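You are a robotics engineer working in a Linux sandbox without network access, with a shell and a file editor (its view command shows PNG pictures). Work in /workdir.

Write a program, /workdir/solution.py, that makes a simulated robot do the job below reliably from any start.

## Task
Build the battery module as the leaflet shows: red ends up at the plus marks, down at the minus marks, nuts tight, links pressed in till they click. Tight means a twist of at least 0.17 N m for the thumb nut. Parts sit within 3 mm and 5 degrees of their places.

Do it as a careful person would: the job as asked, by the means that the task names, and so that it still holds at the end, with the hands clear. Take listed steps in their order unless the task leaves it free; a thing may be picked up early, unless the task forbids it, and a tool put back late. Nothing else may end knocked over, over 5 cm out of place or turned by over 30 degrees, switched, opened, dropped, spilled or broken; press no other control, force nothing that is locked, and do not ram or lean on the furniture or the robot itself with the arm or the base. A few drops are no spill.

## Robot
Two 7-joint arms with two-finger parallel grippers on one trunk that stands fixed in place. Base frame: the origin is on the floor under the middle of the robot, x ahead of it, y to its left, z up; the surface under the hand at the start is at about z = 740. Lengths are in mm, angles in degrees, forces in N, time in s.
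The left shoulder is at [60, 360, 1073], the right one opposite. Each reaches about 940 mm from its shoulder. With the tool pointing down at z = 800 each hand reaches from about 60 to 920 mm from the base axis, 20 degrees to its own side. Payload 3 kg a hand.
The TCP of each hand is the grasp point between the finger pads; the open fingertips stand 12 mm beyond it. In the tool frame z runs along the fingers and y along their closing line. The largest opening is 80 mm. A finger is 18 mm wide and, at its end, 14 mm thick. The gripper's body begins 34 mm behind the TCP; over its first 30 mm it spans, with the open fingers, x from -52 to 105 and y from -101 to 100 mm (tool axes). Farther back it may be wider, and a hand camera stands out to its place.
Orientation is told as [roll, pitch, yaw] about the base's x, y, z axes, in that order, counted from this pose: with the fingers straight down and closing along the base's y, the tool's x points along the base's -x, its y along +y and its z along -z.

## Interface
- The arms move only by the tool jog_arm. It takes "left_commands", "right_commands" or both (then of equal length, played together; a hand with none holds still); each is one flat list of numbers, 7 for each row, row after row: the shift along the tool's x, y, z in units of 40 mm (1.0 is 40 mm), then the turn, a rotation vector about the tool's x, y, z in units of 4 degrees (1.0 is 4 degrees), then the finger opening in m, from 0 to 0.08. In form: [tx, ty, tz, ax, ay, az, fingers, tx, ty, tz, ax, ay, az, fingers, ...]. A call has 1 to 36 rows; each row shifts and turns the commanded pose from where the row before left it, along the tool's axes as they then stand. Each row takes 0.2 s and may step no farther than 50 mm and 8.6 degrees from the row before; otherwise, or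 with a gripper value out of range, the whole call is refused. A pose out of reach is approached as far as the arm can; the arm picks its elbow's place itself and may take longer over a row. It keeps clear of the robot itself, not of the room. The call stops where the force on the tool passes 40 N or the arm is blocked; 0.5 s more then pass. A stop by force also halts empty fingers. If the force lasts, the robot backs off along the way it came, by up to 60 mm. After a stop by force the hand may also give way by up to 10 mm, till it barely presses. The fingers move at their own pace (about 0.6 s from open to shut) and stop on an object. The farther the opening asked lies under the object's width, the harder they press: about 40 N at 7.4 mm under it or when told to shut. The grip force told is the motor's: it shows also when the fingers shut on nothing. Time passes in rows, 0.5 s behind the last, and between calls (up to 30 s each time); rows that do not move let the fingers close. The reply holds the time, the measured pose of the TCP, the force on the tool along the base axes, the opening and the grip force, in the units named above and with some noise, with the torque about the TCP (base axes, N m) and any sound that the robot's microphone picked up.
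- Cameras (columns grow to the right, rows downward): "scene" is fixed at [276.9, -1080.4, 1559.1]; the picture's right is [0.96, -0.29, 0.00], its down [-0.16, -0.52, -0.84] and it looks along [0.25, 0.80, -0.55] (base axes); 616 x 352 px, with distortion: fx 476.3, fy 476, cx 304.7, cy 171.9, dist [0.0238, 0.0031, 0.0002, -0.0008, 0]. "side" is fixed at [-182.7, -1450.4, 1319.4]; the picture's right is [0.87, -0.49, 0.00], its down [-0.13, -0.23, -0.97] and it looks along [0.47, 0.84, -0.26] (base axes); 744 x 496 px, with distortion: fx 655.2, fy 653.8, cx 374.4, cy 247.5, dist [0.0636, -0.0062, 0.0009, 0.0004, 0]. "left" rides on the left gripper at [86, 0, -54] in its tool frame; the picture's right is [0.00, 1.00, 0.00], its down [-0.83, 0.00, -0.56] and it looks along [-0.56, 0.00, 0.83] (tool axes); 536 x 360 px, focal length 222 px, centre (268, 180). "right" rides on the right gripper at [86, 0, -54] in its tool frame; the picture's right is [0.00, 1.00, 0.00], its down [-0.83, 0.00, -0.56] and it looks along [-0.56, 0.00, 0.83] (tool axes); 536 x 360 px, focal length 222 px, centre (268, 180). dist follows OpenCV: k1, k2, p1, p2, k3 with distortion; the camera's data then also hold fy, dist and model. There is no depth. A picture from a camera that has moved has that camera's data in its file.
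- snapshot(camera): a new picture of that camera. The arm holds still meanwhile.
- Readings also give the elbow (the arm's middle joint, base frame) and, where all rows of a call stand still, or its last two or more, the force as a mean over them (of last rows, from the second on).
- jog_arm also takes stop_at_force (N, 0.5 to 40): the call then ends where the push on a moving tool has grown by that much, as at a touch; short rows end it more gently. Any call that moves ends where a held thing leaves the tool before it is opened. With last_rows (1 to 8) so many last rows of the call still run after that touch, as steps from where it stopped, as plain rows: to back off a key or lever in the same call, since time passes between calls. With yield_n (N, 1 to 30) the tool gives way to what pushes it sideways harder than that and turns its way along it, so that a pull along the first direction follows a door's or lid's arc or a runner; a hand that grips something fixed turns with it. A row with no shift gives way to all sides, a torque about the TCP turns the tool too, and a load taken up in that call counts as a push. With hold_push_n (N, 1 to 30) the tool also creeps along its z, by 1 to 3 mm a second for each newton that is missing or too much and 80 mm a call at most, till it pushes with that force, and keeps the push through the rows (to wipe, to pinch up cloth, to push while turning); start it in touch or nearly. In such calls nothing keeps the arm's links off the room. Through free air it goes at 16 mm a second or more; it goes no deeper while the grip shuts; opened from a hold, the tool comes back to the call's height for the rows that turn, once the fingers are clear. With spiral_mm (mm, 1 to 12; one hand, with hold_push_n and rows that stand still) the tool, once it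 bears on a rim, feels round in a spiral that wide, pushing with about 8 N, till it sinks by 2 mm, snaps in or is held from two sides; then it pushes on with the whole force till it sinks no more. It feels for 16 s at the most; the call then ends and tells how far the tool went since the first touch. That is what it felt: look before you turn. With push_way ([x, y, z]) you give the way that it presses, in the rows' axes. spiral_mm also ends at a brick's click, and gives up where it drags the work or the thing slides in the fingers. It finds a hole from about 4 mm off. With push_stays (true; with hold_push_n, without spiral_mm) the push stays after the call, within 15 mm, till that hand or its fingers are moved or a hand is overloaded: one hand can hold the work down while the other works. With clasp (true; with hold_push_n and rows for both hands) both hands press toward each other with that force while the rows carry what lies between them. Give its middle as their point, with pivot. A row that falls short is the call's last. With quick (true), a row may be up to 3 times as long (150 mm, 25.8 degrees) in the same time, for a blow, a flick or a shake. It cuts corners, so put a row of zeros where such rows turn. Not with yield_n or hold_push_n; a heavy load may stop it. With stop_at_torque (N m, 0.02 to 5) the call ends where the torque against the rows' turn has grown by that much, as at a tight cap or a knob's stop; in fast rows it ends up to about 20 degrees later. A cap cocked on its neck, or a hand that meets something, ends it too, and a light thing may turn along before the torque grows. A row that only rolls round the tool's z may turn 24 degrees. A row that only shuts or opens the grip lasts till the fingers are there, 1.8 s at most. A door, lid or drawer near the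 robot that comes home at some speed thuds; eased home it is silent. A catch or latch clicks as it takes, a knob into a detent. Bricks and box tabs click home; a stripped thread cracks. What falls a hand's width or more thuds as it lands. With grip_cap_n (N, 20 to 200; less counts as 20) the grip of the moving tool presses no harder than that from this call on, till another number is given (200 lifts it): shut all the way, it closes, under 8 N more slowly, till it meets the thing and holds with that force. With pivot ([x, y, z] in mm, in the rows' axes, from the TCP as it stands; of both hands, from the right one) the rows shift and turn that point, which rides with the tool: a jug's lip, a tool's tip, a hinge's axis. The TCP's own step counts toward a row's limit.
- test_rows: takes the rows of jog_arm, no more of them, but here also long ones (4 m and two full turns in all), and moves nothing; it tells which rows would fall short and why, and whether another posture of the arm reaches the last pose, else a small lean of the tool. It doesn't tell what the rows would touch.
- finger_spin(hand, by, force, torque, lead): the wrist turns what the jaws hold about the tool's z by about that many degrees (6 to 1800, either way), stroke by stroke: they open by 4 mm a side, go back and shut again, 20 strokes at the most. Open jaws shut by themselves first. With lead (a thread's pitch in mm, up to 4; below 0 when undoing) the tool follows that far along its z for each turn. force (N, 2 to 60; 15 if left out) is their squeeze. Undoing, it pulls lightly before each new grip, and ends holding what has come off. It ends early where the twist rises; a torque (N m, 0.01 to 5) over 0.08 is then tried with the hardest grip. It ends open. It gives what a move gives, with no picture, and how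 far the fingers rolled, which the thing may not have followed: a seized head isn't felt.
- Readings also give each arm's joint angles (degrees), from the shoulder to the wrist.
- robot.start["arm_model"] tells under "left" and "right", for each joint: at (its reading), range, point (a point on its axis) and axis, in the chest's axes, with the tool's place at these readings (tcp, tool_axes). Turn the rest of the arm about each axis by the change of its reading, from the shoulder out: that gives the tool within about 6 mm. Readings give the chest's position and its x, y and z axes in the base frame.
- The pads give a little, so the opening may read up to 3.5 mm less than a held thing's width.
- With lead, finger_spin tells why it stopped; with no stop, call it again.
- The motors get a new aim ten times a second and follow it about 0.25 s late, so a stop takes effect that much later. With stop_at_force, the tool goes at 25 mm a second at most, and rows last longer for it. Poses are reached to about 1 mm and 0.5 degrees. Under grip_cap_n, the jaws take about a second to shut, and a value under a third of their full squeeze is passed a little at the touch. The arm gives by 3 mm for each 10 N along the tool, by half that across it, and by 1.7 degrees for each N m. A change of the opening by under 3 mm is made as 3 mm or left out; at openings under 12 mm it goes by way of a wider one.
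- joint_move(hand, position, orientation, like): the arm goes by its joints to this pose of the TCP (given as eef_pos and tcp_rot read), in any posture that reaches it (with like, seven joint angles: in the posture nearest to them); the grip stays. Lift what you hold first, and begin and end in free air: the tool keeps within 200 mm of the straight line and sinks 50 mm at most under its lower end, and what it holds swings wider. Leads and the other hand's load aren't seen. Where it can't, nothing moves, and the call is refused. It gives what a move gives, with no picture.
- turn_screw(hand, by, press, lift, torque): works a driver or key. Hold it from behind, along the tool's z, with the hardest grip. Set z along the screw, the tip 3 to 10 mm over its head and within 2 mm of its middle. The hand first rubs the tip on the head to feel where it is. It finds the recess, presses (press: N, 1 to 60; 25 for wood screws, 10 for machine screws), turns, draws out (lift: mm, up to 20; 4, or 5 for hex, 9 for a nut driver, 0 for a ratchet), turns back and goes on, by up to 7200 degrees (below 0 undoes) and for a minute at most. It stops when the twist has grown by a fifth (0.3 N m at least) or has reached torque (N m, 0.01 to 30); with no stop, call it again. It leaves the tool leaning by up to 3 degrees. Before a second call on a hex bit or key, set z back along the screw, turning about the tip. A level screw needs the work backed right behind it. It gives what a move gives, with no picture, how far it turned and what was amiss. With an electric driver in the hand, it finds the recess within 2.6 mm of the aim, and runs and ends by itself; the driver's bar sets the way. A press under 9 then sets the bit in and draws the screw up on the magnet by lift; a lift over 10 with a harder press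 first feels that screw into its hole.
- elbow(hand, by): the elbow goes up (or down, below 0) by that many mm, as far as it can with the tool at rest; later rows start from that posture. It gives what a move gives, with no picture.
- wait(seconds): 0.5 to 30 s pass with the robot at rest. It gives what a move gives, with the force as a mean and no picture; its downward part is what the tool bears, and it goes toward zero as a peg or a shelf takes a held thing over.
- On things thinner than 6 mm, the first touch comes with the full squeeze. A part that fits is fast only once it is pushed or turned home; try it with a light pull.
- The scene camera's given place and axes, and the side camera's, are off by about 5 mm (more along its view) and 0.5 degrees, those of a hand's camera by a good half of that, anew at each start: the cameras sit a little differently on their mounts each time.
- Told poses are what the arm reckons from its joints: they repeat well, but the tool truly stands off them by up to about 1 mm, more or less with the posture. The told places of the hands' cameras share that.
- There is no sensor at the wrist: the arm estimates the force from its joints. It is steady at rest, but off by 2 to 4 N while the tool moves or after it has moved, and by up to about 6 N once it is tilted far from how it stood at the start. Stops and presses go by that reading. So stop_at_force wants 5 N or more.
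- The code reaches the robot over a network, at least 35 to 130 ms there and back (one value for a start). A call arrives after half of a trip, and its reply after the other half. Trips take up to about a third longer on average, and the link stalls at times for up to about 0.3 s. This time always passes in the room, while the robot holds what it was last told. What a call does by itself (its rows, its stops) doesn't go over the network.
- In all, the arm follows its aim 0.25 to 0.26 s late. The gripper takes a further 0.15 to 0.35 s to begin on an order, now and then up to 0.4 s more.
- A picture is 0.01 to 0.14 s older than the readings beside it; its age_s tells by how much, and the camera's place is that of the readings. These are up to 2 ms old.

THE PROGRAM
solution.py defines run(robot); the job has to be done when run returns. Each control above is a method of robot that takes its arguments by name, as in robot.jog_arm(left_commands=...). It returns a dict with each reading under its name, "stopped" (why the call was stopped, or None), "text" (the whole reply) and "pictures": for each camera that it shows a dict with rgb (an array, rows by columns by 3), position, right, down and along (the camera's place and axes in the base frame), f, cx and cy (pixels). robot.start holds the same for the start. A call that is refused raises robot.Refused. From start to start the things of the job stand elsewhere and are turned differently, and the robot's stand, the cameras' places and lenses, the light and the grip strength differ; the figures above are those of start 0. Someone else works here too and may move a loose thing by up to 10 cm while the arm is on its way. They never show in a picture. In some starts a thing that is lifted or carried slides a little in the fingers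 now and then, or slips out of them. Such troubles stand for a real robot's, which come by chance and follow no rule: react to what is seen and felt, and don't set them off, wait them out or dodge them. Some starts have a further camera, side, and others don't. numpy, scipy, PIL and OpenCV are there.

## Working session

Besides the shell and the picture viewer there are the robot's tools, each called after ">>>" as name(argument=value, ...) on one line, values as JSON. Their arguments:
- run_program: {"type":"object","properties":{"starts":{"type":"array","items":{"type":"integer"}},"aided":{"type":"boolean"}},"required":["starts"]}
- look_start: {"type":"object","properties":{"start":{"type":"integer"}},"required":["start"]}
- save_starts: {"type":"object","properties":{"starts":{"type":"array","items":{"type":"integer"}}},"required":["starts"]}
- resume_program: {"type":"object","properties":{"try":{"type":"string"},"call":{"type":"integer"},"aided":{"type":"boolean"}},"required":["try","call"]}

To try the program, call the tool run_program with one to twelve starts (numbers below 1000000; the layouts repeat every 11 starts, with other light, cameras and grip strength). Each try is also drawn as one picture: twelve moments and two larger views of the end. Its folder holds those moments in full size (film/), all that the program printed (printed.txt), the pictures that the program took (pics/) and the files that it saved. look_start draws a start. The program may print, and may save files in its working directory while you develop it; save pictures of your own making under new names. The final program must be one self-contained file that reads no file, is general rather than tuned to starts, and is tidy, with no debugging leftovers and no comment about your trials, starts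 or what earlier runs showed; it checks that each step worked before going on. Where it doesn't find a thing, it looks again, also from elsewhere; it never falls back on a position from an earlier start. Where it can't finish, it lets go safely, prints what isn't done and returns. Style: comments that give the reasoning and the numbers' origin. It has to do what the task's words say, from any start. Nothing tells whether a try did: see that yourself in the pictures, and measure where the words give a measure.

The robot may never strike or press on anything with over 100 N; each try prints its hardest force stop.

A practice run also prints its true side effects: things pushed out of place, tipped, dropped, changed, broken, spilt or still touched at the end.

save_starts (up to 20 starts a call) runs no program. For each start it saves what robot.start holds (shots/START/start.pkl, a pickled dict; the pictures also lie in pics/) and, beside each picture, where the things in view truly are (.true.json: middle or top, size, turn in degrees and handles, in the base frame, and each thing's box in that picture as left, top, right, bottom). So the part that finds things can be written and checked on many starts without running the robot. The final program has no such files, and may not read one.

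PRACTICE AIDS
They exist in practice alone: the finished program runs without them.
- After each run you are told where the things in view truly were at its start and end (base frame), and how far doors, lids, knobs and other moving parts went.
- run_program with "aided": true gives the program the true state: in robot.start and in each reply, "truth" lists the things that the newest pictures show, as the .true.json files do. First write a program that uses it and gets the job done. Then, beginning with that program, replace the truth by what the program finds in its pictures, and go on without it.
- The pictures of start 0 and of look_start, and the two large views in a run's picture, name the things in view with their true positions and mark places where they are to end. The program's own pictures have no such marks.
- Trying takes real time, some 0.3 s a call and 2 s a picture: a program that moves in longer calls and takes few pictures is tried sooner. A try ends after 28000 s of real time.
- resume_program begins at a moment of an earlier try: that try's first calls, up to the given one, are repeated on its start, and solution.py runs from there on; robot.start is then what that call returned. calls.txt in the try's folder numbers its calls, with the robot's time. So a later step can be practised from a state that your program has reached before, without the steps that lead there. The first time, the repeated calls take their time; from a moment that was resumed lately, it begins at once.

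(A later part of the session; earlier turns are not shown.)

>>> run_program(starts=[59,60,61,62,63,64,65,66,67,68,69,72], aided=true)

```text
start 59: the program ran to its end; ended at 1762 s after 877 calls; force stops 0; side effects: none; picture: runs/029_start59/film.png
truly, at the start (base frame, mm): lithium cell middle [761.0, 28.0, 775.0], turned 56.0 degrees; lithium cell middle [524.0, 124.0, 775.0], turned 104.0 degrees; lithium cell middle [590.0, 193.0, 780.0], turned -90.0 degrees; lithium cell middle [700.0, 277.0, 780.0], turned -90.0 degrees; lithium cell middle [761.0, 137.0, 775.0], turned -43.0 degrees; lithium cell middle [700.0, 193.0, 780.0], turned -90.0 degrees; top frame middle [500.0, -53.0, 747.0], turned -128.0 degrees; thumb nut middle [715.0, -323.0, 748.0], turned -179.0 degrees; thumb nut middle [767.0, -218.0, 748.0], turned 53.0 degrees; cell link middle [470.0, -191.0, 748.0], turned -103.0 degrees; cell link middle [624.0, -209.0, 751.0], turned -110.0 degrees; cell link middle [712.0, -163.0, 748.0], turned 97.0 degrees
truly, at the end (base frame, mm): lithium cell middle [670.0, 65.0, 789.0], turned 130.0 degrees; lithium cell middle [670.0, -39.0, 789.0], turned -161.0 degrees; lithium cell middle [670.0, 39.0, 789.0], turned 135.0 degrees; lithium cell middle [670.0, -13.0, 789.0], turned -90.0 degrees; lithium cell middle [670.0, 13.0, 789.0], turned -109.0 degrees; lithium cell middle [670.0, -65.0, 789.0], turned 26.0 degrees; top frame middle [670.0, 0.0, 823.0], turned -90.0 degrees; thumb nut middle [670.0, 98.0, 839.0], turned 91.0 degrees; thumb nut middle [670.0, -98.0, 839.0], turned 148.0 degrees; cell link middle [670.0, -52.0, 836.0], turned 90.0 degrees; cell link middle [670.0, 52.0, 836.0], turned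 -90.0 degrees; cell link middle [670.0, 0.0, 836.0], turned -90.0 degrees
cell 1: the link slipped out of the fingers
cell 5: the cell slipped out of the fingers
cell 5: the cell was let go for the test
cell 5: the cell was let go for the test
cell 2: the cell slipped out of the fingers
right thumb nut: the thumb nut was let go for the test
link 3-4: the link was let go for the test
The battery module is built.

start 60: the program ran to its end; ended at 2325 s after 1194 calls; force stops 0; side effects: none; picture: runs/029_start60/film.png
truly, at the start (base frame, mm): lithium cell middle [638.0, 202.0, 775.0], turned -38.0 degrees; lithium cell middle [760.0, 213.0, 775.0], turned 88.0 degrees; lithium cell middle [690.0, 243.0, 780.0], turned -90.0 degrees; lithium cell middle [800.0, 327.0, 780.0], turned -90.0 degrees; lithium cell middle [857.0, 149.0, 775.0], turned 112.0 degrees; lithium cell middle [800.0, 243.0, 780.0], turned -90.0 degrees; top frame middle [607.0, 12.0, 747.0], turned -47.0 degrees; thumb nut middle [731.0, -284.0, 748.0], turned 115.0 degrees; thumb nut middle [855.0, -208.0, 748.0], turned 53.0 degrees; cell link middle [572.0, -146.0, 748.0], turned 159.0 degrees; cell link middle [767.0, -117.0, 748.0], turned -167.0 degrees; cell link middle [859.0, -1.0, 748.0], turned 73.0 degrees
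truly, at the end (base frame, mm): 
staging: the top frame is not where it was
cell 3: the cell slipped out of the fingers
cell 3: the cell was let go for the test
cell 3: the cell was let go for the test
cell 3: the left arm did not get through: stopped in row 4 (left hand): the force on the tool changed by as much as was asked; the commanded pose now lies on the row's line, as far along as the tool got
cell 3: the right arm did not get through: stopped in row 3 (right hand): the force on the tool changed by as much as was asked; the commanded pose now lies on the row's line, as far along as the tool got
cell 3: the cell was let go for the test
cell 5: the cell slipped out of the fingers
cell 6: no cell can be taken
cell 6: no cell can be taken
cell 6: no cell can be taken
cell 6: no cell can be taken
cell 6: no cell can be taken
cell 6: no cell can be taken
cell 6: no cell can be taken
cell 6: no cell can be taken
cell 6: no cell can be taken
cell 6: no cell can be taken
Giving up: ten tries have failed. Not done: cell 6, top frame, right thumb nut, left thumb nut, link 1-2, link 3-4, link 5-6

start 61: the program ran to its end; ended at 1737 s after 766 calls; force stops 0; side effects: none; picture: runs/029_start61/film.png
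truly, at the start (base frame, mm): lithium cell middle [496.0, -121.0, 775.0], turned -82.0 degrees; lithium cell middle [801.0, 97.0, 775.0], turned 43.0 degrees; lithium cell middle [590.0, 93.0, 780.0], turned -90.0 degrees; lithium cell middle [700.0, 177.0, 780.0], turned -90.0 degrees; lithium cell middle [553.0, 41.0, 775.0], turned -167.0 degrees; lithium cell middle [700.0, 93.0, 780.0], turned -90.0 degrees; top frame middle [756.0, -192.0, 747.0], turned 94.0 degrees; thumb nut middle [447.0, -261.0, 748.0], turned 93.0 degrees; thumb nut middle [589.0, -376.0, 748.0], turned -87.0 degrees; cell link middle [469.0, -196.0, 748.0], turned 159.0 degrees; cell link middle [667.0, -321.0, 748.0], turned 166.0 degrees; cell link middle [609.0, -255.0, 748.0], turned -62.0 degrees
truly, at the end (base frame, mm): 
no staging move
cell 1: no sure grasp is found for the top frame
cell 3: the cell was let go for the test
cell 5: the cell slipped out of the fingers
top frame: no top frame can be taken
top frame: no top frame can be taken
top frame: no top frame can be taken
top frame: no top frame can be taken
top frame: no top frame can be taken
top frame: no top frame can be taken
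top frame: no top frame can be taken
top frame: no top frame can be taken
top frame: no top frame can be taken
top frame: no top frame can be taken
Giving up: ten tries have failed. Not done: top frame, right thumb nut, left thumb nut, link 1-2, link 3-4, link 5-6

start 62: the program ran to its end; ended at 1508 s after 775 calls; force stops 0; side effects: none; picture: runs/029_start62/film.png
truly, at the start (base frame, mm): lithium cell middle [769.0, 44.0, 775.0], turned -156.0 degrees; lithium cell middle [488.0, 55.0, 775.0], turned -154.0 degrees; lithium cell middle [590.0, 93.0, 780.0], turned -90.0 degrees; lithium cell middle [700.0, 177.0, 780.0], turned -90.0 degrees; lithium cell middle [750.0, -65.0, 775.0], turned 117.0 degrees; lithium cell middle [700.0, 93.0, 780.0], turned -90.0 degrees; top frame middle [463.0, -93.0, 747.0], turned -83.0 degrees; thumb nut middle [599.0, -379.0, 748.0], turned 17.0 degrees; thumb nut middle [781.0, -369.0, 748.0], turned 98.0 degrees; cell link middle [482.0, -313.0, 748.0], turned -176.0 degrees; cell link middle [580.0, -218.0, 748.0], turned 25.0 degrees; cell link middle [759.0, -119.0, 748.0], turned -153.0 degrees
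truly, at the end (base frame, mm): 
cell 5: the cell was let go for the test
cell 5: the cell was let go for the test
cell 4: the cell was let go for the test
top frame: the top frame was let go for the test
right thumb nut: the thumb nut was let go for the test
The battery module is built.

start 63: the program ran to its end; ended at 1566 s after 791 calls; force stops 0; side effects: none; picture: runs/029_start63/film.png
truly, at the start (base frame, mm): lithium cell middle [865.0, 114.0, 775.0], turned -84.0 degrees; lithium cell middle [603.0, 282.0, 775.0], turned -114.0 degrees; lithium cell middle [690.0, 193.0, 780.0], turned -90.0 degrees; lithium cell middle [800.0, 277.0, 780.0], turned -90.0 degrees; lithium cell middle [949.0, 277.0, 775.0], turned 59.0 degrees; lithium cell middle [800.0, 193.0, 780.0], turned -90.0 degrees; top frame middle [599.0, 80.0, 747.0], turned 110.0 degrees; thumb nut middle [758.0, -338.0, 748.0], turned 41.0 degrees; thumb nut middle [633.0, -324.0, 748.0], turned -77.0 degrees; cell link middle [649.0, -92.0, 748.0], turned 74.0 degrees; cell link middle [705.0, -185.0, 748.0], turned -100.0 degrees; cell link middle [869.0, -163.0, 748.0], turned -49.0 degrees
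truly, at the end (base frame, mm): lithium cell middle [770.0, 65.0, 789.0], turned -24.0 degrees; lithium cell middle [770.0, 13.0, 789.0], turned -39.0 degrees; lithium cell middle [770.0, 39.0, 789.0], turned 135.0 degrees; lithium cell middle [770.0, -13.0, 789.0], turned -90.0 degrees; lithium cell middle [770.0, -39.0, 789.0], turned 110.0 degrees; lithium cell middle [770.0, -65.0, 789.0], turned -153.0 degrees; top frame middle [770.0, 0.0, 823.0], turned 90.0 degrees; thumb nut middle [770.0, -98.0, 839.0], turned 100.0 degrees; thumb nut middle [770.0, 98.0, 839.0], turned 163.0 degrees; cell link middle [770.0, 52.0, 836.0], turned -90.0 degrees; cell link middle [770.0, -52.0, 836.0], turned 90.0 degrees; cell link middle [770.0, 0.0, 836.0], turned -90.0 degrees
cell 1: the link was let go for the test
cell 5: the cell was let go for the test
cell 5: the cell was let go for the test
cell 2: the cell was let go for the test
left thumb nut: the thumb nut was let go for the test
The battery module is built.

start 64: the program ran to its end; ended at 1452 s after 782 calls; force stops 0; side effects: none; picture: runs/029_start64/film.png
truly, at the start (base frame, mm): lithium cell middle [753.0, -6.0, 775.0], turned -2.0 degrees; lithium cell middle [584.0, 77.0, 775.0], turned 101.0 degrees; lithium cell middle [590.0, 193.0, 780.0], turned -90.0 degrees; lithium cell middle [700.0, 277.0, 780.0], turned -90.0 degrees; lithium cell middle [414.0, 210.0, 775.0], turned -47.0 degrees; lithium cell middle [700.0, 193.0, 780.0], turned -90.0 degrees; top frame middle [486.0, -19.0, 747.0], turned 104.0 degrees; thumb nut middle [447.0, -174.0, 748.0], turned -41.0 degrees; thumb nut middle [757.0, -336.0, 748.0], turned -152.0 degrees; cell link middle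 [595.0, -256.0, 748.0], turned 54.0 degrees; cell link middle [632.0, -174.0, 748.0], turned -153.0 degrees; cell link middle [754.0, -146.0, 748.0], turned 156.0 degrees
truly, at the end (base frame, mm): lithium cell middle [670.0, 65.0, 789.0], turned 57.0 degrees; lithium cell middle [670.0, 13.0, 789.0], turned 26.0 degrees; lithium cell middle [670.0, -65.0, 789.0], turned 144.0 degrees; lithium cell middle [670.0, -13.0, 789.0], turned -60.0 degrees; lithium cell middle [670.0, -38.0, 789.0], turned 74.0 degrees; lithium cell middle [670.0, 39.0, 789.0], turned 109.0 degrees; top frame middle [670.0, 0.0, 823.0], turned 90.0 degrees; thumb nut middle [670.0, -98.0, 839.0], turned 20.0 degrees; thumb nut middle [670.0, 98.0, 839.0], turned 75.0 degrees; cell link middle [670.0, 0.0, 836.0], turned -90.0 degrees; cell link middle [670.0, 52.0, 836.0], turned -90.0 degrees; cell link middle [671.0, -52.0, 836.0], turned -90.0 degrees
cell 5: the cell was let go for the test
cell 5: the cell slipped out of the fingers
cell 2: the cell was let go for the test
cell 4: the cell slipped out of the fingers
cell 4: the cell was let go for the test
left thumb nut: the thumb nut was let go for the test
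The battery module is built.

start 65: the program ran to its end; ended at 1389 s after 697 calls; force stops 0; side effects: none; picture: runs/029_start65/film.png
truly, at the start (base frame, mm): lithium cell middle [859.0, 187.0, 775.0], turned 21.0 degrees; lithium cell middle [583.0, 335.0, 775.0], turned 177.0 degrees; lithium cell middle [690.0, 243.0, 780.0], turned -90.0 degrees; lithium cell middle [800.0, 327.0, 780.0], turned -90.0 degrees; lithium cell middle [746.0, 254.0, 775.0], turned -78.0 degrees; lithium cell middle [800.0, 243.0, 780.0], turned -90.0 degrees; top frame middle [509.0, 87.0, 747.0], turned -41.0 degrees; thumb nut middle [625.0, -251.0, 748.0], turned -166.0 degrees; thumb nut middle [770.0, -172.0, 748.0], turned -131.0 degrees; cell link middle [540.0, -75.0, 748.0], turned -10.0 degrees; cell link middle [678.0, -164.0, 748.0], turned 158.0 degrees; cell link middle [709.0, -101.0, 748.0], turned -21.0 degrees
truly, at the end (base frame, mm): lithium cell middle [770.0, 115.0, 789.0], turned 65.0 degrees; lithium cell middle [770.0, 11.0, 789.0], turned 78.0 degrees; lithium cell middle [770.0, 37.0, 789.0], turned -179.0 degrees; lithium cell middle [770.0, -15.0, 789.0], turned -90.0 degrees; lithium cell middle [770.0, 63.0, 789.0], turned 27.0 degrees; lithium cell middle [770.0, 89.0, 789.0], turned -45.0 degrees; top frame middle [770.0, 50.0, 823.0], turned -90.0 degrees; thumb nut middle [770.0, 148.0, 839.0], turned -48.0 degrees; thumb nut middle [770.0, -48.0, 839.0], turned -71.0 degrees; cell link middle [770.0, -2.0, 836.0], turned -90.0 degrees; cell link middle [770.0, 50.0, 836.0], turned 90.0 degrees; cell link middle [770.0, 102.0, 836.0], turned -90.0 degrees
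cell 5: the cell was let go for the test
cell 4: the cell was let go for the test
link 1-2: the link was let go for the test
The battery module is built.

start 66: the program ran to its end; ended at 1885 s after 1002 calls; force stops 0; side effects: none; picture: runs/029_start66/film.png
truly, at the start (base frame, mm): lithium cell middle [820.0, 248.0, 775.0], turned 160.0 degrees; lithium cell middle [818.0, 129.0, 775.0], turned 54.0 degrees; lithium cell middle [640.0, 93.0, 780.0], turned -90.0 degrees; lithium cell middle [750.0, 177.0, 780.0], turned -90.0 degrees; lithium cell middle [789.0, 35.0, 775.0], turned -61.0 degrees; lithium cell middle [750.0, 93.0, 780.0], turned -90.0 degrees; top frame middle [534.0, -29.0, 747.0], turned 40.0 degrees; thumb nut middle [575.0, -384.0, 748.0], turned -82.0 degrees; thumb nut middle [813.0, -242.0, 748.0], turned -20.0 degrees; cell link middle [652.0, -283.0, 748.0], turned -161.0 degrees; cell link middle [723.0, -274.0, 748.0], turned -18.0 degrees; cell link middle [821.0, -191.0, 748.0], turned 180.0 degrees
truly, at the end (base frame, mm): lithium cell middle [720.0, -139.0, 789.0], turned 169.0 degrees; lithium cell middle [720.0, -35.0, 789.0], turned 98.0 degrees; lithium cell middle [720.0, -113.0, 789.0], turned 0.0 degrees; lithium cell middle [720.0, -165.0, 789.0], turned 179.0 degrees; lithium cell middle [720.0, -87.0, 789.0], turned -111.0 degrees; lithium cell middle [720.0, -61.0, 789.0], turned -121.0 degrees; top frame middle [720.0, -100.0, 823.0], turned 90.0 degrees; thumb nut middle [720.0, -2.0, 839.0], turned -66.0 degrees; thumb nut middle [720.0, -198.0, 839.0], turned 67.0 degrees; cell link middle [720.0, -152.0, 836.0], turned 90.0 degrees; cell link middle [720.0, -100.0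, 836.0], turned 90.0 degrees; cell link middle [720.0, -48.0, 836.0], turned 90.0 degrees
cell 1: the link was let go for the test
cell 1: the cell was let go for the test
cell 1: the right arm did not get through: stopped in row 4 (right hand): the held thing left the tool; the commanded pose is now the measured one
cell 1: the cell slipped out of the fingers
cell 1: the cell was let go for the test
cell 1: the cell was let go for the test
link 5-6: the link slipped out of the fingers
link 5-6: the link slipped out of the fingers
link 5-6: the link slipped out of the fingers
The battery module is built.

start 67: the program did not end by itself; ended at 291 s after 167 calls; force stops 0; side effects: none; picture: runs/029_start67/film.png
truly, at the start (base frame, mm): lithium cell middle [444.0, 226.0, 775.0], turned 97.0 degrees; lithium cell middle [586.0, 53.0, 775.0], turned 142.0 degrees; lithium cell middle [590.0, 243.0, 780.0], turned -90.0 degrees; lithium cell middle [700.0, 327.0, 780.0], turned -90.0 degrees; lithium cell middle [560.0, 400.0, 775.0], turned 75.0 degrees; lithium cell middle [700.0, 243.0, 780.0], turned -90.0 degrees; top frame middle [472.0, 162.0, 747.0], turned -7.0 degrees; thumb nut middle [555.0, -235.0, 748.0], turned 19.0 degrees; thumb nut middle [486.0, -241.0, 748.0], turned -80.0 degrees; cell link middle [488.0, 57.0, 748.0], turned 12.0 degrees; cell link middle [552.0, -82.0, 748.0], turned -110.0 degrees; cell link middle [664.0, -170.0, 751.0], turned -62.0 degrees; leaflet middle [874.0, -62.0, 873.0], turned -96.0 degrees
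truly, at the end (base frame, mm): lithium cell middle [444.0, 226.0, 775.0], turned 97.0 degrees; lithium cell middle [586.0, 53.0, 775.0], turned 142.0 degrees; lithium cell middle [590.0, 243.0, 780.0], turned -90.0 degrees; lithium cell middle [700.0, 327.0, 780.0], turned -90.0 degrees; lithium cell middle [560.0, 400.0, 775.0], turned 75.0 degrees; lithium cell middle [700.0, 243.0, 780.0], turned -90.0 degrees; top frame middle [380.0, -110.0, 851.0], turned -150.0 degrees; thumb nut middle [555.0, -235.0, 748.0], turned 19.0 degrees; thumb nut middle [486.0, -241.0, 748.0], turned -80.0 degrees; cell link middle [488.0, 57.0, 748.0], turned 12.0 degrees; cell link middle [552.0, -82.0, 748.0], turned -110.0 degrees; cell link middle [664.0, -170.0, 751.0], turned -62.0 degrees
staging: the top frame is not where it was

start 68: the program ran to its end; ended at 2244 s after 1156 calls; force stops 0; side effects: none; picture: runs/029_start68/film.png
truly, at the start (base frame, mm): lithium cell middle [579.0, 183.0, 775.0], turned -20.0 degrees; lithium cell middle [647.0, 139.0, 775.0], turned -34.0 degrees; lithium cell middle [640.0, 243.0, 780.0], turned -90.0 degrees; lithium cell middle [750.0, 327.0, 780.0], turned -90.0 degrees; lithium cell middle [695.0, 213.0, 775.0], turned -22.0 degrees; lithium cell middle [750.0, 243.0, 780.0], turned -90.0 degrees; top frame middle [476.0, 92.0, 747.0], turned -168.0 degrees; thumb nut middle [752.0, -302.0, 748.0], turned 124.0 degrees; thumb nut middle [720.0, -195.0, 748.0], turned -142.0 degrees; cell link middle [628.0, 13.0, 748.0], turned -98.0 degrees; cell link middle [649.0, -118.0, 748.0], turned 46.0 degrees; cell link middle [729.0, -127.0, 748.0], turned 108.0 degrees; leaflet middle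 [956.0, -22.0, 873.0], turned -79.0 degrees
truly, at the end (base frame, mm): 
staging: the top frame is not where it was
cell 3: the cell was let go for the test
cell 5: the cell was let go for the test
cell 2: the cell was let go for the test
cell 6: no cell is found
cell 6: no cell is found
cell 6: no cell is found
cell 6: no cell is found
cell 6: no cell is found
cell 6: no cell is found
cell 6: no cell is found
cell 6: no cell is found
cell 6: no cell is found
cell 6: no cell is found
Giving up: ten tries have failed. Not done: cell 6, top frame, right thumb nut, left thumb nut, link 1-2, link 3-4, link 5-6

start 69: the program ran to its end; ended at 1270 s after 631 calls; force stops 0; side effects: none; picture: runs/029_start69/film.png
truly, at the start (base frame, mm): lithium cell middle [667.0, 102.0, 775.0], turned 161.0 degrees; lithium cell middle [777.0, 340.0, 775.0], turned 9.0 degrees; lithium cell middle [690.0, 193.0, 780.0], turned -90.0 degrees; lithium cell middle [800.0, 277.0, 780.0], turned -90.0 degrees; lithium cell middle [901.0, 383.0, 775.0], turned 152.0 degrees; lithium cell middle [800.0, 193.0, 780.0], turned -90.0 degrees; top frame middle [557.0, 83.0, 747.0], turned 77.0 degrees; thumb nut middle [574.0, -153.0, 748.0], turned 107.0 degrees; thumb nut middle [757.0, -268.0, 748.0], turned 12.0 degrees; cell link middle [673.0, -133.0, 748.0], turned 39.0 degrees; cell link middle [669.0, -57.0, 748.0], turned -179.0 degrees; cell link middle [754.0, -160.0, 748.0], turned -153.0 degrees
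truly, at the end (base frame, mm): 
right thumb nut: the thumb nut was let go for the test
link 3-4: the link was let go for the test
The battery module is built.

start 72: the program ran to its end; ended at 1587 s after 792 calls; force stops 1, the hardest at 40 N; side effects: none; picture: runs/029_start72/film.png
truly, at the start (base frame, mm): lithium cell middle [496.0, -121.0, 775.0], turned -82.0 degrees; lithium cell middle [801.0, 97.0, 775.0], turned 43.0 degrees; lithium cell middle [590.0, 93.0, 780.0], turned -90.0 degrees; lithium cell middle [700.0, 177.0, 780.0], turned -90.0 degrees; lithium cell middle [553.0, 42.0, 775.0], turned -167.0 degrees; lithium cell middle [700.0, 93.0, 780.0], turned -90.0 degrees; top frame middle [756.0, -192.0, 747.0], turned 94.0 degrees; thumb nut middle [447.0, -261.0, 748.0], turned 93.0 degrees; thumb nut middle [589.0, -376.0, 748.0], turned -87.0 degrees; cell link middle [469.0, -196.0, 748.0], turned 159.0 degrees; cell link middle [667.0, -321.0, 748.0], turned 166.0 degrees; cell link middle [610.0, -255.0, 748.0], turned -62.0 degrees
truly, at the end (base frame, mm): lithium cell middle [670.0, -139.0, 789.0], turned 54.0 degrees; lithium cell middle [670.0, -35.0, 789.0], turned 88.0 degrees; lithium cell middle [670.0, -113.0, 789.0], turned 3.0 degrees; lithium cell middle [670.0, -165.0, 789.0], turned 150.0 degrees; lithium cell middle [670.0, -87.0, 789.0], turned -78.0 degrees; lithium cell middle [670.0, -61.0, 789.0], turned 165.0 degrees; top frame middle [670.0, -100.0, 823.0], turned 90.0 degrees; thumb nut middle [670.0, -2.0, 839.0], turned 80.0 degrees; thumb nut middle [670.0, -198.0, 839.0], turned 154.0 degrees; cell link middle [670.0, -100.0, 836.0], turned -90.0 degrees; cell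 link middle [670.0, -152.0, 836.0], turned 90.0 degrees; cell link middle [671.0, -48.0, 836.0], turned 90.0 degrees
cell 1: the right arm did not get through: stopped in row 4 (right hand): the force on the tool changed by as much as was asked; the commanded pose now lies on the row's line, as far along as the tool got
cell 1: the right arm did not get through: stopped in row 5 (right hand): the force on the tool changed by as much as was asked; the commanded pose now lies on the row's line, as far along as the tool got
cell 5: the cell was let go for the test
right thumb nut: the thumb nut was let go for the test
link 5-6: the link was let go for the test
The battery module is built.
```

```bash
cd /workdir; ls; ls runs | tail -15
```

```text
__pycache__
log.txt
pics
runs
shots
solution.py
src
src_017
src_018
src_022
src_025
start0
w
026_start57
027_start57
028_start57
029_start59
029_start60
029_start61
029_start62
029_start63
029_start64
029_start65
029_start66
029_start67
029_start68
029_start69
029_start72
```

```bash
cd /workdir; cat src/f_job.py
```

```text
# ---------------------------------------------------------------- the job

# Where each hand camera looks from (x, y to its own side, z, yaw, pitch), well above the
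# cells and short of the leaflet. The second set looks behind what hid a part from the first.
LOOKOUTS = [[(520, 350, 1000, 0, 22), (760, 330, 980, 0, 10), (660, 90, 980, 0, 10), (500, 150, 1000, 0, 10)],
            [(420, 120, 980, 0, 20), (640, 150, 930, -70, 0), (700, 260, 930, 60, 0), (600, 470, 980, 0, 15)]]
# How far the tool may lean while it seats a part. A nut is spun about the tool's axis.
SEATING_LEAN = {CELL: 31, FRAME: 22, NUT: 2, LINK: 22}
TWIST = 0.26  # N m asked of the wrist: half as much again as the 0.17 that counts as tight


class Goal:
    """A part's seat in the holder. Coming down, it first meets something `entry` mm higher."""

    def __init__(self, name, shape, frame, entry):
        self.name, self.shape, self.pose, self.entry = name, shape, frame, entry

    def height(self, frame):
        return frame[2, 3] - self.pose[2, 3]

    def seats(self):
        """The poses in which a part may have come to rest on its way in."""
        return raised(self.pose, np.arange(0, self.entry - 2, 3.5))

    def guides(self, frame):
        """Whether a part with this pose has entered its seat, if not all the way."""
        level = raised(frame, -self.height(frame))
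        return apart(self.shape, level, self.pose) < 5 and -4 < self.height(frame) < self.entry - 3


class Job:
    """What is known of the bench, and the steps that build the module."""

    def __init__(self, robot):
        self.robot = robot
        self.arms = [Arm(robot, side) for side in ("left", "right")]
        self.holder, self.goals = None, []
        self.scenery, self.built, self.loose = [], [], []  # leaflet and racks; parts in place; the others

    def things(self, but=None):
        return [t for t in [self.holder] + self.scenery + self.built + self.loose if t and t is not but]

    def cloud(self, but=None):
        wall = self.holder.place + WALL if self.holder else WALL[:0]
        return np.vstack([wall] + [thing.cloud() for thing in self.things(but)])

    def park(self, but=None):
        """Bring the hands home."""
        for arm in self.arms:
            if arm is not but and size(arm.miss(arm.home)) > 20:
                arm.lift_elbow()
                arm.go(*route(arm, arm.home, arm.width, self.cloud()))
                arm.unwind()

    def travel(self, arm, end, opening=None):
        """Bring a hand to a pose through free air; the other one leaves the work first."""
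        self.park(but=arm)
        arm.lift_elbow()
        way = route(arm, end, max(arm.width, opening or 0), self.cloud())
        if len(way) > 1 and opening is not None:  # the fingers open only once they are up
            arm.reach(way.pop(0))
        arm.reach(*way, opening=opening, rest=1)
        if arm.contorted and angle(end[:3, 2], -EZ) > 40:
            raise Trouble("the wrist would hang too low")

    # ---- looking

    def pictures(self, lookouts):
        """Look from these places with each hand, the one that is at the work first."""
        views = []
        for arm in sorted(self.arms, key=lambda a: a.aim[2, 3]):
            for x, y, z, yaw, pitch in lookouts:
                self.travel(arm, pose([x, y * arm.sign, z], tool_axes(yaw * arm.sign, pitch)), 80)
                views.append(arm.look())
        return views

    def learn_holder(self):
        """Find the holder and the leaflet, and calibrate both hands. Returns the pictures."""
        views = [View(self.robot.start["pictures"][arm.side], arm) for arm in self.arms]
        for lookouts in LOOKOUTS:
            views += self.pictures(lookouts)
            for arm in self.arms:
                arm.mount = mount_from_pads([view for view in views if view.arm is arm][:2])
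            for view in views:
                view.cover([])
            found = find(holder_shape(), views) + find(LEAFLET, views)
            if len(found) == 2 and plus_marks(views, found[0]).sum() == 3:
                break
        else:
            raise Trouble("the holder with its marks and the leaflet are not found")
        holder = self.holder = found[0]
        holder.pose[:3, :3] = squared(holder.pose[:3, :3])
        self.scenery = found[1:]
        plus = plus_marks(views, holder)
        holder.shape = holder_shape(np.where(plus, "red", "white"))
        seen = []
        for arm in self.arms[::-1]:
            close = []
            for yaw in (0, 75, -75):
                place = [*holder.place[:2] + [-25, 45 * arm.sign], TABLE + 145]
                self.travel(arm, pose(place, tool_axes(yaw * arm.sign)), 80)
                close.append(arm.look())
            own = [view for view in views if view.arm is arm]
            for view in own:
                view.cover([])
            seen.append((arm, close, calibrate(arm, own + close, holder)))
        middle = np.mean([frame for _, _, frame in seen], 0)
        holder.pose = pose([*middle[:2, 3], TABLE], Rotation.from_matrix(middle[:3, :3]).as_matrix())
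        for arm, close, frame in seen:
            arm.correct(holder.place - frame[:3, 3], close)
            log('calib', arm.side, arm.mount, arm.bias, arm.lead, holder.place)  #DEV
        self.list_goals(plus)
        return views + [close[0] for _, close, _ in seen]

    def list_goals(self, plus):
        """The leaflet's steps, in order. Heights are of each part's middle over the table."""
        def goal(name, shape, x, z, entry, axes=UPRIGHT):
            return Goal(name, shape, self.holder.pose @ pose([x, 0, z], axes), entry)

        self.goals = [goal(f"cell {6 - k}", CELL, SLOTS[k], 49, 17, UPRIGHT if plus[k] else INVERTED)
                      for k in sorted(range(6), key=lambda k: (not plus[k], -k))]
        self.goals.append(goal("top frame", FRAME, 0, 83.2, 32))
        self.goals += [goal(f"{side} thumb nut", NUT, x, 98.8, 17) for side, x in zip(("right", "left"), STUDS)]
        self.goals += [goal(f"link {k}-{k + 1}", LINK, x, 96.2, 6) for k, x in ((1, 52), (3, 0), (5, -52))]

    def search(self, views, least=0.5):
        """Find all that is not built in yet; returns whether every part is accounted for."""
        self.scenery = [thing for thing in self.scenery if thing.shape is LEAFLET]
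        self.loose = []
        for view in views:
            view.cover(self.things())
        for shape in (FRAME, RACK, CELL, RACK, LINK, NUT):  # racks and cells hide each other
            if shape is RACK:
                self.scenery += find(RACK, views, 3 - len(self.scenery))
            else:
                left = [goal for goal in self.goals if goal.shape is shape]
                self.loose += find(shape, views, len(left), left[0].seats() if self.goals[0] in left else (), least)
        LOGSURVEY(self, views)  #DEV
        return len(self.loose + self.built) == sum(PARTS.values())

    def survey(self, views=()):
        """Find the loose parts, from further lookouts if one is missing or doubtful."""
        views = list(views)
        for lookouts in LOOKOUTS[bool(views):]:
            if views and self.search(views, 0.62):
                return
            views += self.pictures(lookouts)
        self.search(views)

    def look_closely(self, arm, part):
        """Renew a part's pose from a picture; someone may have moved it meanwhile."""
        view = arm.look(self.things(part))
        quality, frame = renewed(part.shape, view, part.pose)
        LOGLOOK('close', view, part, quality, frame)  #DEV
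        if quality < 0.55:
            found = find(part.shape, [view])
            if found:
                frame = found[0].pose
            elif quality < 0.35 or apart(part.shape, frame, part.pose) > 8:  # glare alone may halve the quality
                raise Trouble(f"the {part.shape.name} is not where it was")
            LOGLOOK('refound', view, part, quality, frame)  #DEV
        part.pose = frame

    def look_at_load(self, arm):
        """Renew the grasp from a picture. The pads leave the part free to slide in their
        plane and to turn about their closing line, but no more. A link shows the camera
        only its end, which tells too little; its seat is found by feel."""
        if arm.part.shape is LINK:
            return
        view, part = arm.look(self.things()), arm.part
        expected = view.tool @ np.linalg.inv(arm.grasp)
        share, frame = refine(part.shape, [view], expected, [2, 0.2, 2, 0.3, 3, 0.3], (10, 6, 3, 2, 2), view.tool)
        LOGLOAD(view, part, share, expected, frame)  #DEV
        if share > 0.4 and np.abs(carry(frame - expected, part.shape.corners)).max() > 2.5:
            arm.grasp = np.linalg.inv(frame) @ view.tool

    # ---- planning

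    def spots(self, part, goal, axes, height):
        """Targets on free table before the holder. Near is good, and so is a place from
        which an arm can go on to the goal."""
        grid = self.holder.place + [[x, y, height] for x in range(-290, 0, 40) for y in range(-400, 401, 40)]
        free = cKDTree(self.cloud(part)[:, :2]).query(grid[:, :2])[0] - part.shape.lever
        onward = np.min([arm.strain(pose(grid, DOWN)) + arm.strain(pose(goal.pose[:3, 3], DOWN)).clip(max=30)
                         for arm in self.arms], 0)
        costs = (onward + 0.2 * np.maximum(60 - free, 0)
                 + 0.01 * sum(size(grid - place) for place in (part.place, goal.pose[:3, 3])))
        best = np.argsort(np.where(free > 15, costs, 1000 - free))[:24]
        yaws = turn(np.arange(0, 360, 30)[:, None] * EZ) @ squared(axes)
        return Targets(pose(grid[best, None], yaws).reshape(-1, 4, 4), np.repeat(costs[best], len(yaws)))

    def stages(self, part, frame):
        """Where a part with this pose may be brought, the most helpful first, each after its
        rank: the seat, then the table, by how far the part would still have to be turned over."""
        shape = part.shape
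        goal = next(goal for goal in self.goals if goal.shape is shape)
        up = goal.pose[:3, 2]
        if goal is self.goals[0] and angle(frame[:3, 2], up) < 8:
            seats = twins(shape, goal.pose)
            yield -1, Targets(seats, np.zeros(len(seats)), SEATING_LEAN[shape])
        if shape in (NUT, LINK) and goal.guides(frame):
            return  # it may be fast already, so it must not be pulled
        rests = {round(angle(axes[:, 2], up) / 90): (axes, height) for axes, height, _ in shape.rests}
        for rank, (axes, height) in sorted(rests.items(), key=first):
            if rank == 1 and shape in (NUT, LINK) and frame[2, 2] < -0.7:
                # So low over the table the hand cannot turn it a full quarter; it tips over the last 8 degrees.
                axes, height = turn(98 * EX), height + 1
            for spin in (0, 180) if rank == 1 else (0,):
                yield rank, self.spots(part, goal, axes @ turn(spin * EZ), height)

    def plan(self, part):
        """The next move for a part, if there is one. A stop on the table must open the way to
        a better stage; failing that, any stop will do, and failing that, a drag."""
        cloud = self.cloud(part)

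        def in_reach(move):
            self.park(but=move.arm)
            return move.arm.reaches(move.way())

        def leads_on(move, rank=np.inf):
            there = Thing(part.shape, settled(part.shape, move.target))
            better = list(itertools.takewhile(lambda stage: stage[0] < rank, self.stages(part, there.pose)))
            return not better or any(best_move(self.arms, there, targets, cloud, bool) for _, targets in better)

        fallback = None
        for rank, targets in self.stages(part, part.pose):
            for _ in range(8):
                move = best_move(self.arms, part, targets, cloud, in_reach)
                if not move:
                    break
                move.seats = rank < 0
                if move.seats or leads_on(move, rank):
                    return move
                fallback = fallback or move
                targets.costs[[apart(LINK, move.target, other) < 45 and angle(move.target[:3, 0], other[:3, 0]) < 40
                               for other in targets.poses]] = np.inf
        if fallback or part.cloud()[:, 2].max() > TABLE + 32:
            return fallback
        for skew, (rank, targets) in itertools.product((12, -12, 24, -24, 36, -36), self.stages(part, part.pose)):
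            move = rank >= 0 and part.shape is not NUT and best_move(self.arms, part, targets, cloud, in_reach, skew)
            if move:
                return move
        return next((move for move in drags(self.arms, part, cloud) if leads_on(move) and in_reach(move)), None)

    def choose(self, goal):
        """The part to move next, with its move. First come those that have strayed onto the
        holder, and, while the module is low, those that it would wall in against the leaflet.
        Then of the goal's kind the one that needs the least turning over and is nearest."""
        def local(points):
            return carry(np.linalg.inv(self.holder.pose), points)[..., :2]

        def behind(part):
            along, across = local(part.place[None])[0]
            return across < -40 and abs(along) < 200

        def effort(part):
            turns = round(angle(part.pose[:3, 2], goal.pose[:3, 2]) / 90)
            fallen = part.shape is CELL and turns == 1  # every cell built in makes it harder to get at
            return not fallen, turns, not behind(part), size(part.place - goal.pose[:3, 3])

        strayed = [part for part in self.loose if np.all(abs(local(part.cloud())) < [111, 18], 1).any()]
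        walled = [part for part in self.loose if goal.shape is CELL and part.shape is not CELL and behind(part)]
        suited = sorted((part for part in self.loose if part.shape is goal.shape), key=effort)
        for part in strayed + walled + suited:
            move = self.plan(part)
            if move:
                return part, move
        raise Trouble(f"no {goal.shape.name} " + ("can be taken" if suited else "is found"))

    # ---- moving parts

    def approach(self, part, move):
        """Look at the part from just above the grasp. Returns the move, or the one that replaces
        it, once the part is seen to lie as that move expects."""
        for _ in range(5):
            LOGMOVE(move, part, move.seats)  #DEV
            self.travel(move.arm, raised(move.pick, 45), move.opening)
            self.look_closely(move.arm, part)
            if move.follow(part, self.cloud(part)):
                return move
            move = self.plan(part)
            if not move:
                break
        raise Trouble(f"no sure grasp is found for the {part.shape.name}")

    def drag(self, part, move):
        """The pads grip better than the table does, so a part that they press on follows them."""
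        arm = move.arm
        arm.reach(raised(move.pick, 45), opening=move.opening)
        arm.reach(raised(move.pick, 8), stop_at_force=10)
        arm.go(raised(move.pick, -3), stop_at_force=6, step=2)
        arm.push(8)
        start = arm.aim
        arm.push(8, pose(move.target[:3, 3] - part.place) @ start, step=8)
        part.pose = pose((arm.aim - start)[:3, 3] * [1, 1, 0]) @ part.pose
        arm.reach(raised(arm.aim, 45))

    def take(self, part, move):
        """Come down round the part, ready to stop at a touch, and grip it; the width tells a miss."""
        arm = move.arm
        arm.reach(raised(move.pick, 45), opening=move.opening)
        arm.reach(raised(move.pick, 20), stop_at_force=10)
        arm.reach(move.pick, stop_at_force=10, step=5)
        arm.go(opening=0, rest=2)
        if abs(arm.width - move.width) > 4.5:
            arm.go(opening=max(move.opening, arm.width + RELEASE), rest=3)
            raise Trouble(f"the fingers missed the {part.shape.name}")
        # Closing has drawn the part to the middle between the pads, and square with them.
        grasp = move.grasp @ np.linalg.inv(move.pick) @ arm.tool
        closing = move.grasp[:3, 1]
        arm.part, arm.grasp = part, pose(grasp[:3, 3] - ((grasp - move.grasp)[:3, 3] @ closing) * closing,
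                                         turn(swing(grasp[:3, 1], closing)) @ grasp[:3, :3])
        self.loose.remove(part)

    def let_go(self, arm, frame):
        """Open the fingers a little and rise, leaving the part at this pose."""
        part, arm.part = arm.part, None
        part.pose = frame
        self.loose.append(part)
        arm.go(opening=arm.width + RELEASE, rest=3)
        arm.reach(raised(arm.aim, 20), step=10)
        arm.reach(raised(arm.aim, 25), rest=1)
        return part

    def set_down(self, arm, target):
        """Put the held part on the table, feeling for the touch."""
        self.travel(arm, raised(target @ arm.grasp, 40))
        self.look_at_load(arm)
        tool = target @ arm.grasp
        if not arm.go(raised(tool, 8), stop_at_force=10):
            arm.go(raised(tool, -1), stop_at_force=6, step=2)
        self.let_go(arm, settled(arm.part.shape, target))

    def fit_in(self, arm, goal, seat):
        """Lower the held part into its seat, feeling for the way in if it meets a rim."""
        arm.clicked = False
        if not goal.guides(arm.load):
            self.travel(arm, raised(seat @ arm.grasp, goal.entry + 14))
            self.look_at_load(arm)
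            for height in (10, 6, 3):  # each step takes out half of what friction left over
                if arm.go(raised(seat @ arm.grasp, goal.entry + height), rest=1, stop_at_force=10):
                    break
        arm.go(raised(arm.aim, -goal.height(arm.load) - 3), stop_at_force=8, step=3)
        LOGFIT('fit_in', arm, goal, seat @ arm.grasp)  #DEV
        if goal.height(arm.load) > (9 if goal.shape is NUT else 2.2):  # a nut's thread begins 7 mm up
            arm.push(10, spiral_mm=4)
            LOGFIT('spiral', arm, goal, seat @ arm.grasp)  #DEV
        if goal.height(arm.load) > goal.entry - 3 and goal.shape is not LINK:  # for a link, the click tells
            raise Trouble("the way in is not found")

    def tighten(self, arm, goal):
        """Spin the nut down its thread (1 mm pitch, some 6 turns) and twist it tight."""
        part, arm.part = arm.part, None
        part.pose = goal.pose
        self.loose.append(part)
        for spins in range(7):
            stopped = arm.call("finger_spin", hand=arm.side, by=750, force=25, torque=TWIST, lead=1.0)
            arm.aim, arm.opening = arm.tool, arm.width
            log('  spun', arm.tool[:3, 3], arm.wrist_angles(arm.tool)[1])  #DEV
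            # The tool sinks faster than the nut; it must not come to rub on the frame.
            place = [*goal.pose[:2, 3], max(arm.aim[2, 3], goal.pose[2, 3] + 8.5)]
            arm.reach(pose(place, tool_axes(arm.wrist_angles(arm.aim)[1])))
            if (stopped or spins >= 2) and self.twist(arm):
                break
        else:
            raise Trouble("the nut does not get tight")
        arm.reach(raised(arm.aim, 40))
        return part

    def twist(self, arm):
        """Turn the nut with the hardest grip; returns whether it withstood the twist three times.
        The wrist's estimate is off by up to 0.15 N m, so once is not proof; and weak pads
        slip at about this twist, so not every turn reaches it."""
        start, held = pose(arm.aim[:3, 3], tool_axes(arm.middle_yaw(arm.aim) + 30)), 0
        for _ in range(6):
            arm.reach(start)
            arm.go(opening=0, rest=2)
            stopped = arm.go(start @ pose(axes=turn(45 * EZ)), twist=3, stop_at_torque=TWIST + 0.05)
            held += bool(stopped)
            log('  twist', bool(stopped), '%.1f' % angle(arm.tool[:3, 0], start[:3, 0]), arm.reply[arm.side + '_finger_force'])  #DEV
            arm.go(opening=36, rest=2)
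            if held == 3:
                return True
        return False

    def press(self, arm, goal):
        """Push the link ever harder until it clicks; push fits take 30 N at most. A silent one
        is either cocked in the fingers or was fast before. A pull tells which; it is kept
        under the 12 N at which a link pops out."""
        for force in (14, 21, 26, 30):
            if not arm.clicked:
                arm.push(force)
                log('  pushed', force, 'left %.2f' % goal.height(arm.load), arm.clicked)  #DEV
        arm.push(3)  # takes the aim back up, which the push has drawn far down
        if not arm.clicked:
            held = arm.go(raised(arm.aim, 12), stop_at_force=8, step=1)
            if not held or "pop" in arm.reply["text"]:
                raise Trouble("the link does not click")
        self.let_go(arm, goal.pose)

    def check(self, arm, part, goal):
        """Make sure in a picture that the part has stayed in its seat, and is all the way down."""
        view = arm.look(self.things(part))
        quality, frame = max((judge(part.shape, [view], seat, SEATED) for seat in goal.seats()), key=first)
        LOGLOOK('check', view, Thing(part.shape, goal.pose), quality, frame)  #DEV
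        miss = (frame - goal.pose)[:3, 3] * [1, 1, part.shape is not LINK]  # a link's click tells its height better
        if quality < 0.5 or size(miss) > 3.5:
            raise Trouble(f"the {part.shape.name} is not seen down in its seat")
        self.loose.remove(part)
        self.built.append(part)

    def fill(self, goal):
        """Move parts until one sits in this seat."""
        for _ in range(12):
            MARK()  #DEV
            if any(arm.contorted for arm in self.arms):
                self.park()
            part, move = self.choose(goal)
            move = self.approach(part, move)
            if not move.width:
                self.drag(part, move)
                continue
            self.take(part, move)
            arm = move.arm
            if not move.seats:
                self.set_down(arm, move.target)
                continue
            self.fit_in(arm, goal, move.target)
            MARK()  #DEV
            if goal.shape is NUT:
                self.tighten(arm, goal)
            elif goal.shape is LINK:
                self.press(arm, goal)
            else:
                self.let_go(arm, goal.pose)
            return self.check(arm, part, goal)
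        raise Trouble("no part can be brought there")

    def withdraw(self):
        """Put down what a hand still holds, and take both hands out of the work."""
        for arm in self.arms:
            if arm.part:
                arm.reach(raised(arm.aim, 30))
                arm.part.pose = arm.load
                options = [targets for rank, targets in self.stages(arm.part, arm.load) if rank >= 0]
                cloud = self.cloud()
                _, target = min((targets.best(arm, arm.grasp, arm.width, cloud) for targets in options), key=first)
                if target is None:  # no way of resting suits this grasp, so it is put down as it hangs
                    target = pose(options[0].poses[0, :3, 3], arm.load[:3, :3])
                    target = raised(target, TABLE - carry(target, arm.part.shape.corners)[:, 2].min())
                self.set_down(arm, target)
            elif arm.opening < arm.width - 2:  # shut on a part that stays where it is
                arm.go(opening=arm.width + RELEASE, rest=3)
        self.park()

    def work(self):
        """Go through the goals in order; after a trouble, look at everything anew."""
        troubles = 0
        while self.goals or not self.built:
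            try:
                if troubles:
                    self.withdraw()
                if troubles or not self.goals:
                    self.survey(() if self.goals else self.learn_holder())
                self.fill(self.goals[0])
                self.goals.pop(0)
                troubles = 0
                for arm in self.arms:
                    arm.mishaps.clear()
            except (Trouble, ValueError) as trouble:  # a fit to a useless picture may raise the latter
                print(f"{self.goals[0].name if self.goals else 'first look'}: {trouble}")
                log('TROUBLE', trouble)  #DEV
                for arm in self.arms:
                    arm.mishaps.append(arm.aim)
                troubles += 1
                if troubles == 10:
                    raise Trouble("ten tries have failed")


def run(robot):
    job = Job(robot)
    try:
        job.work()
        print("The battery module is built.")
    except Trouble as trouble:
        print(f"Giving up: {trouble}. Not done:", ", ".join(goal.name for goal in job.goals) or "everything")
    for _ in range(2):
        try:
            return job.withdraw()
        except (Trouble, ValueError) as trouble:
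            print("The hands are not clear:", trouble)
```

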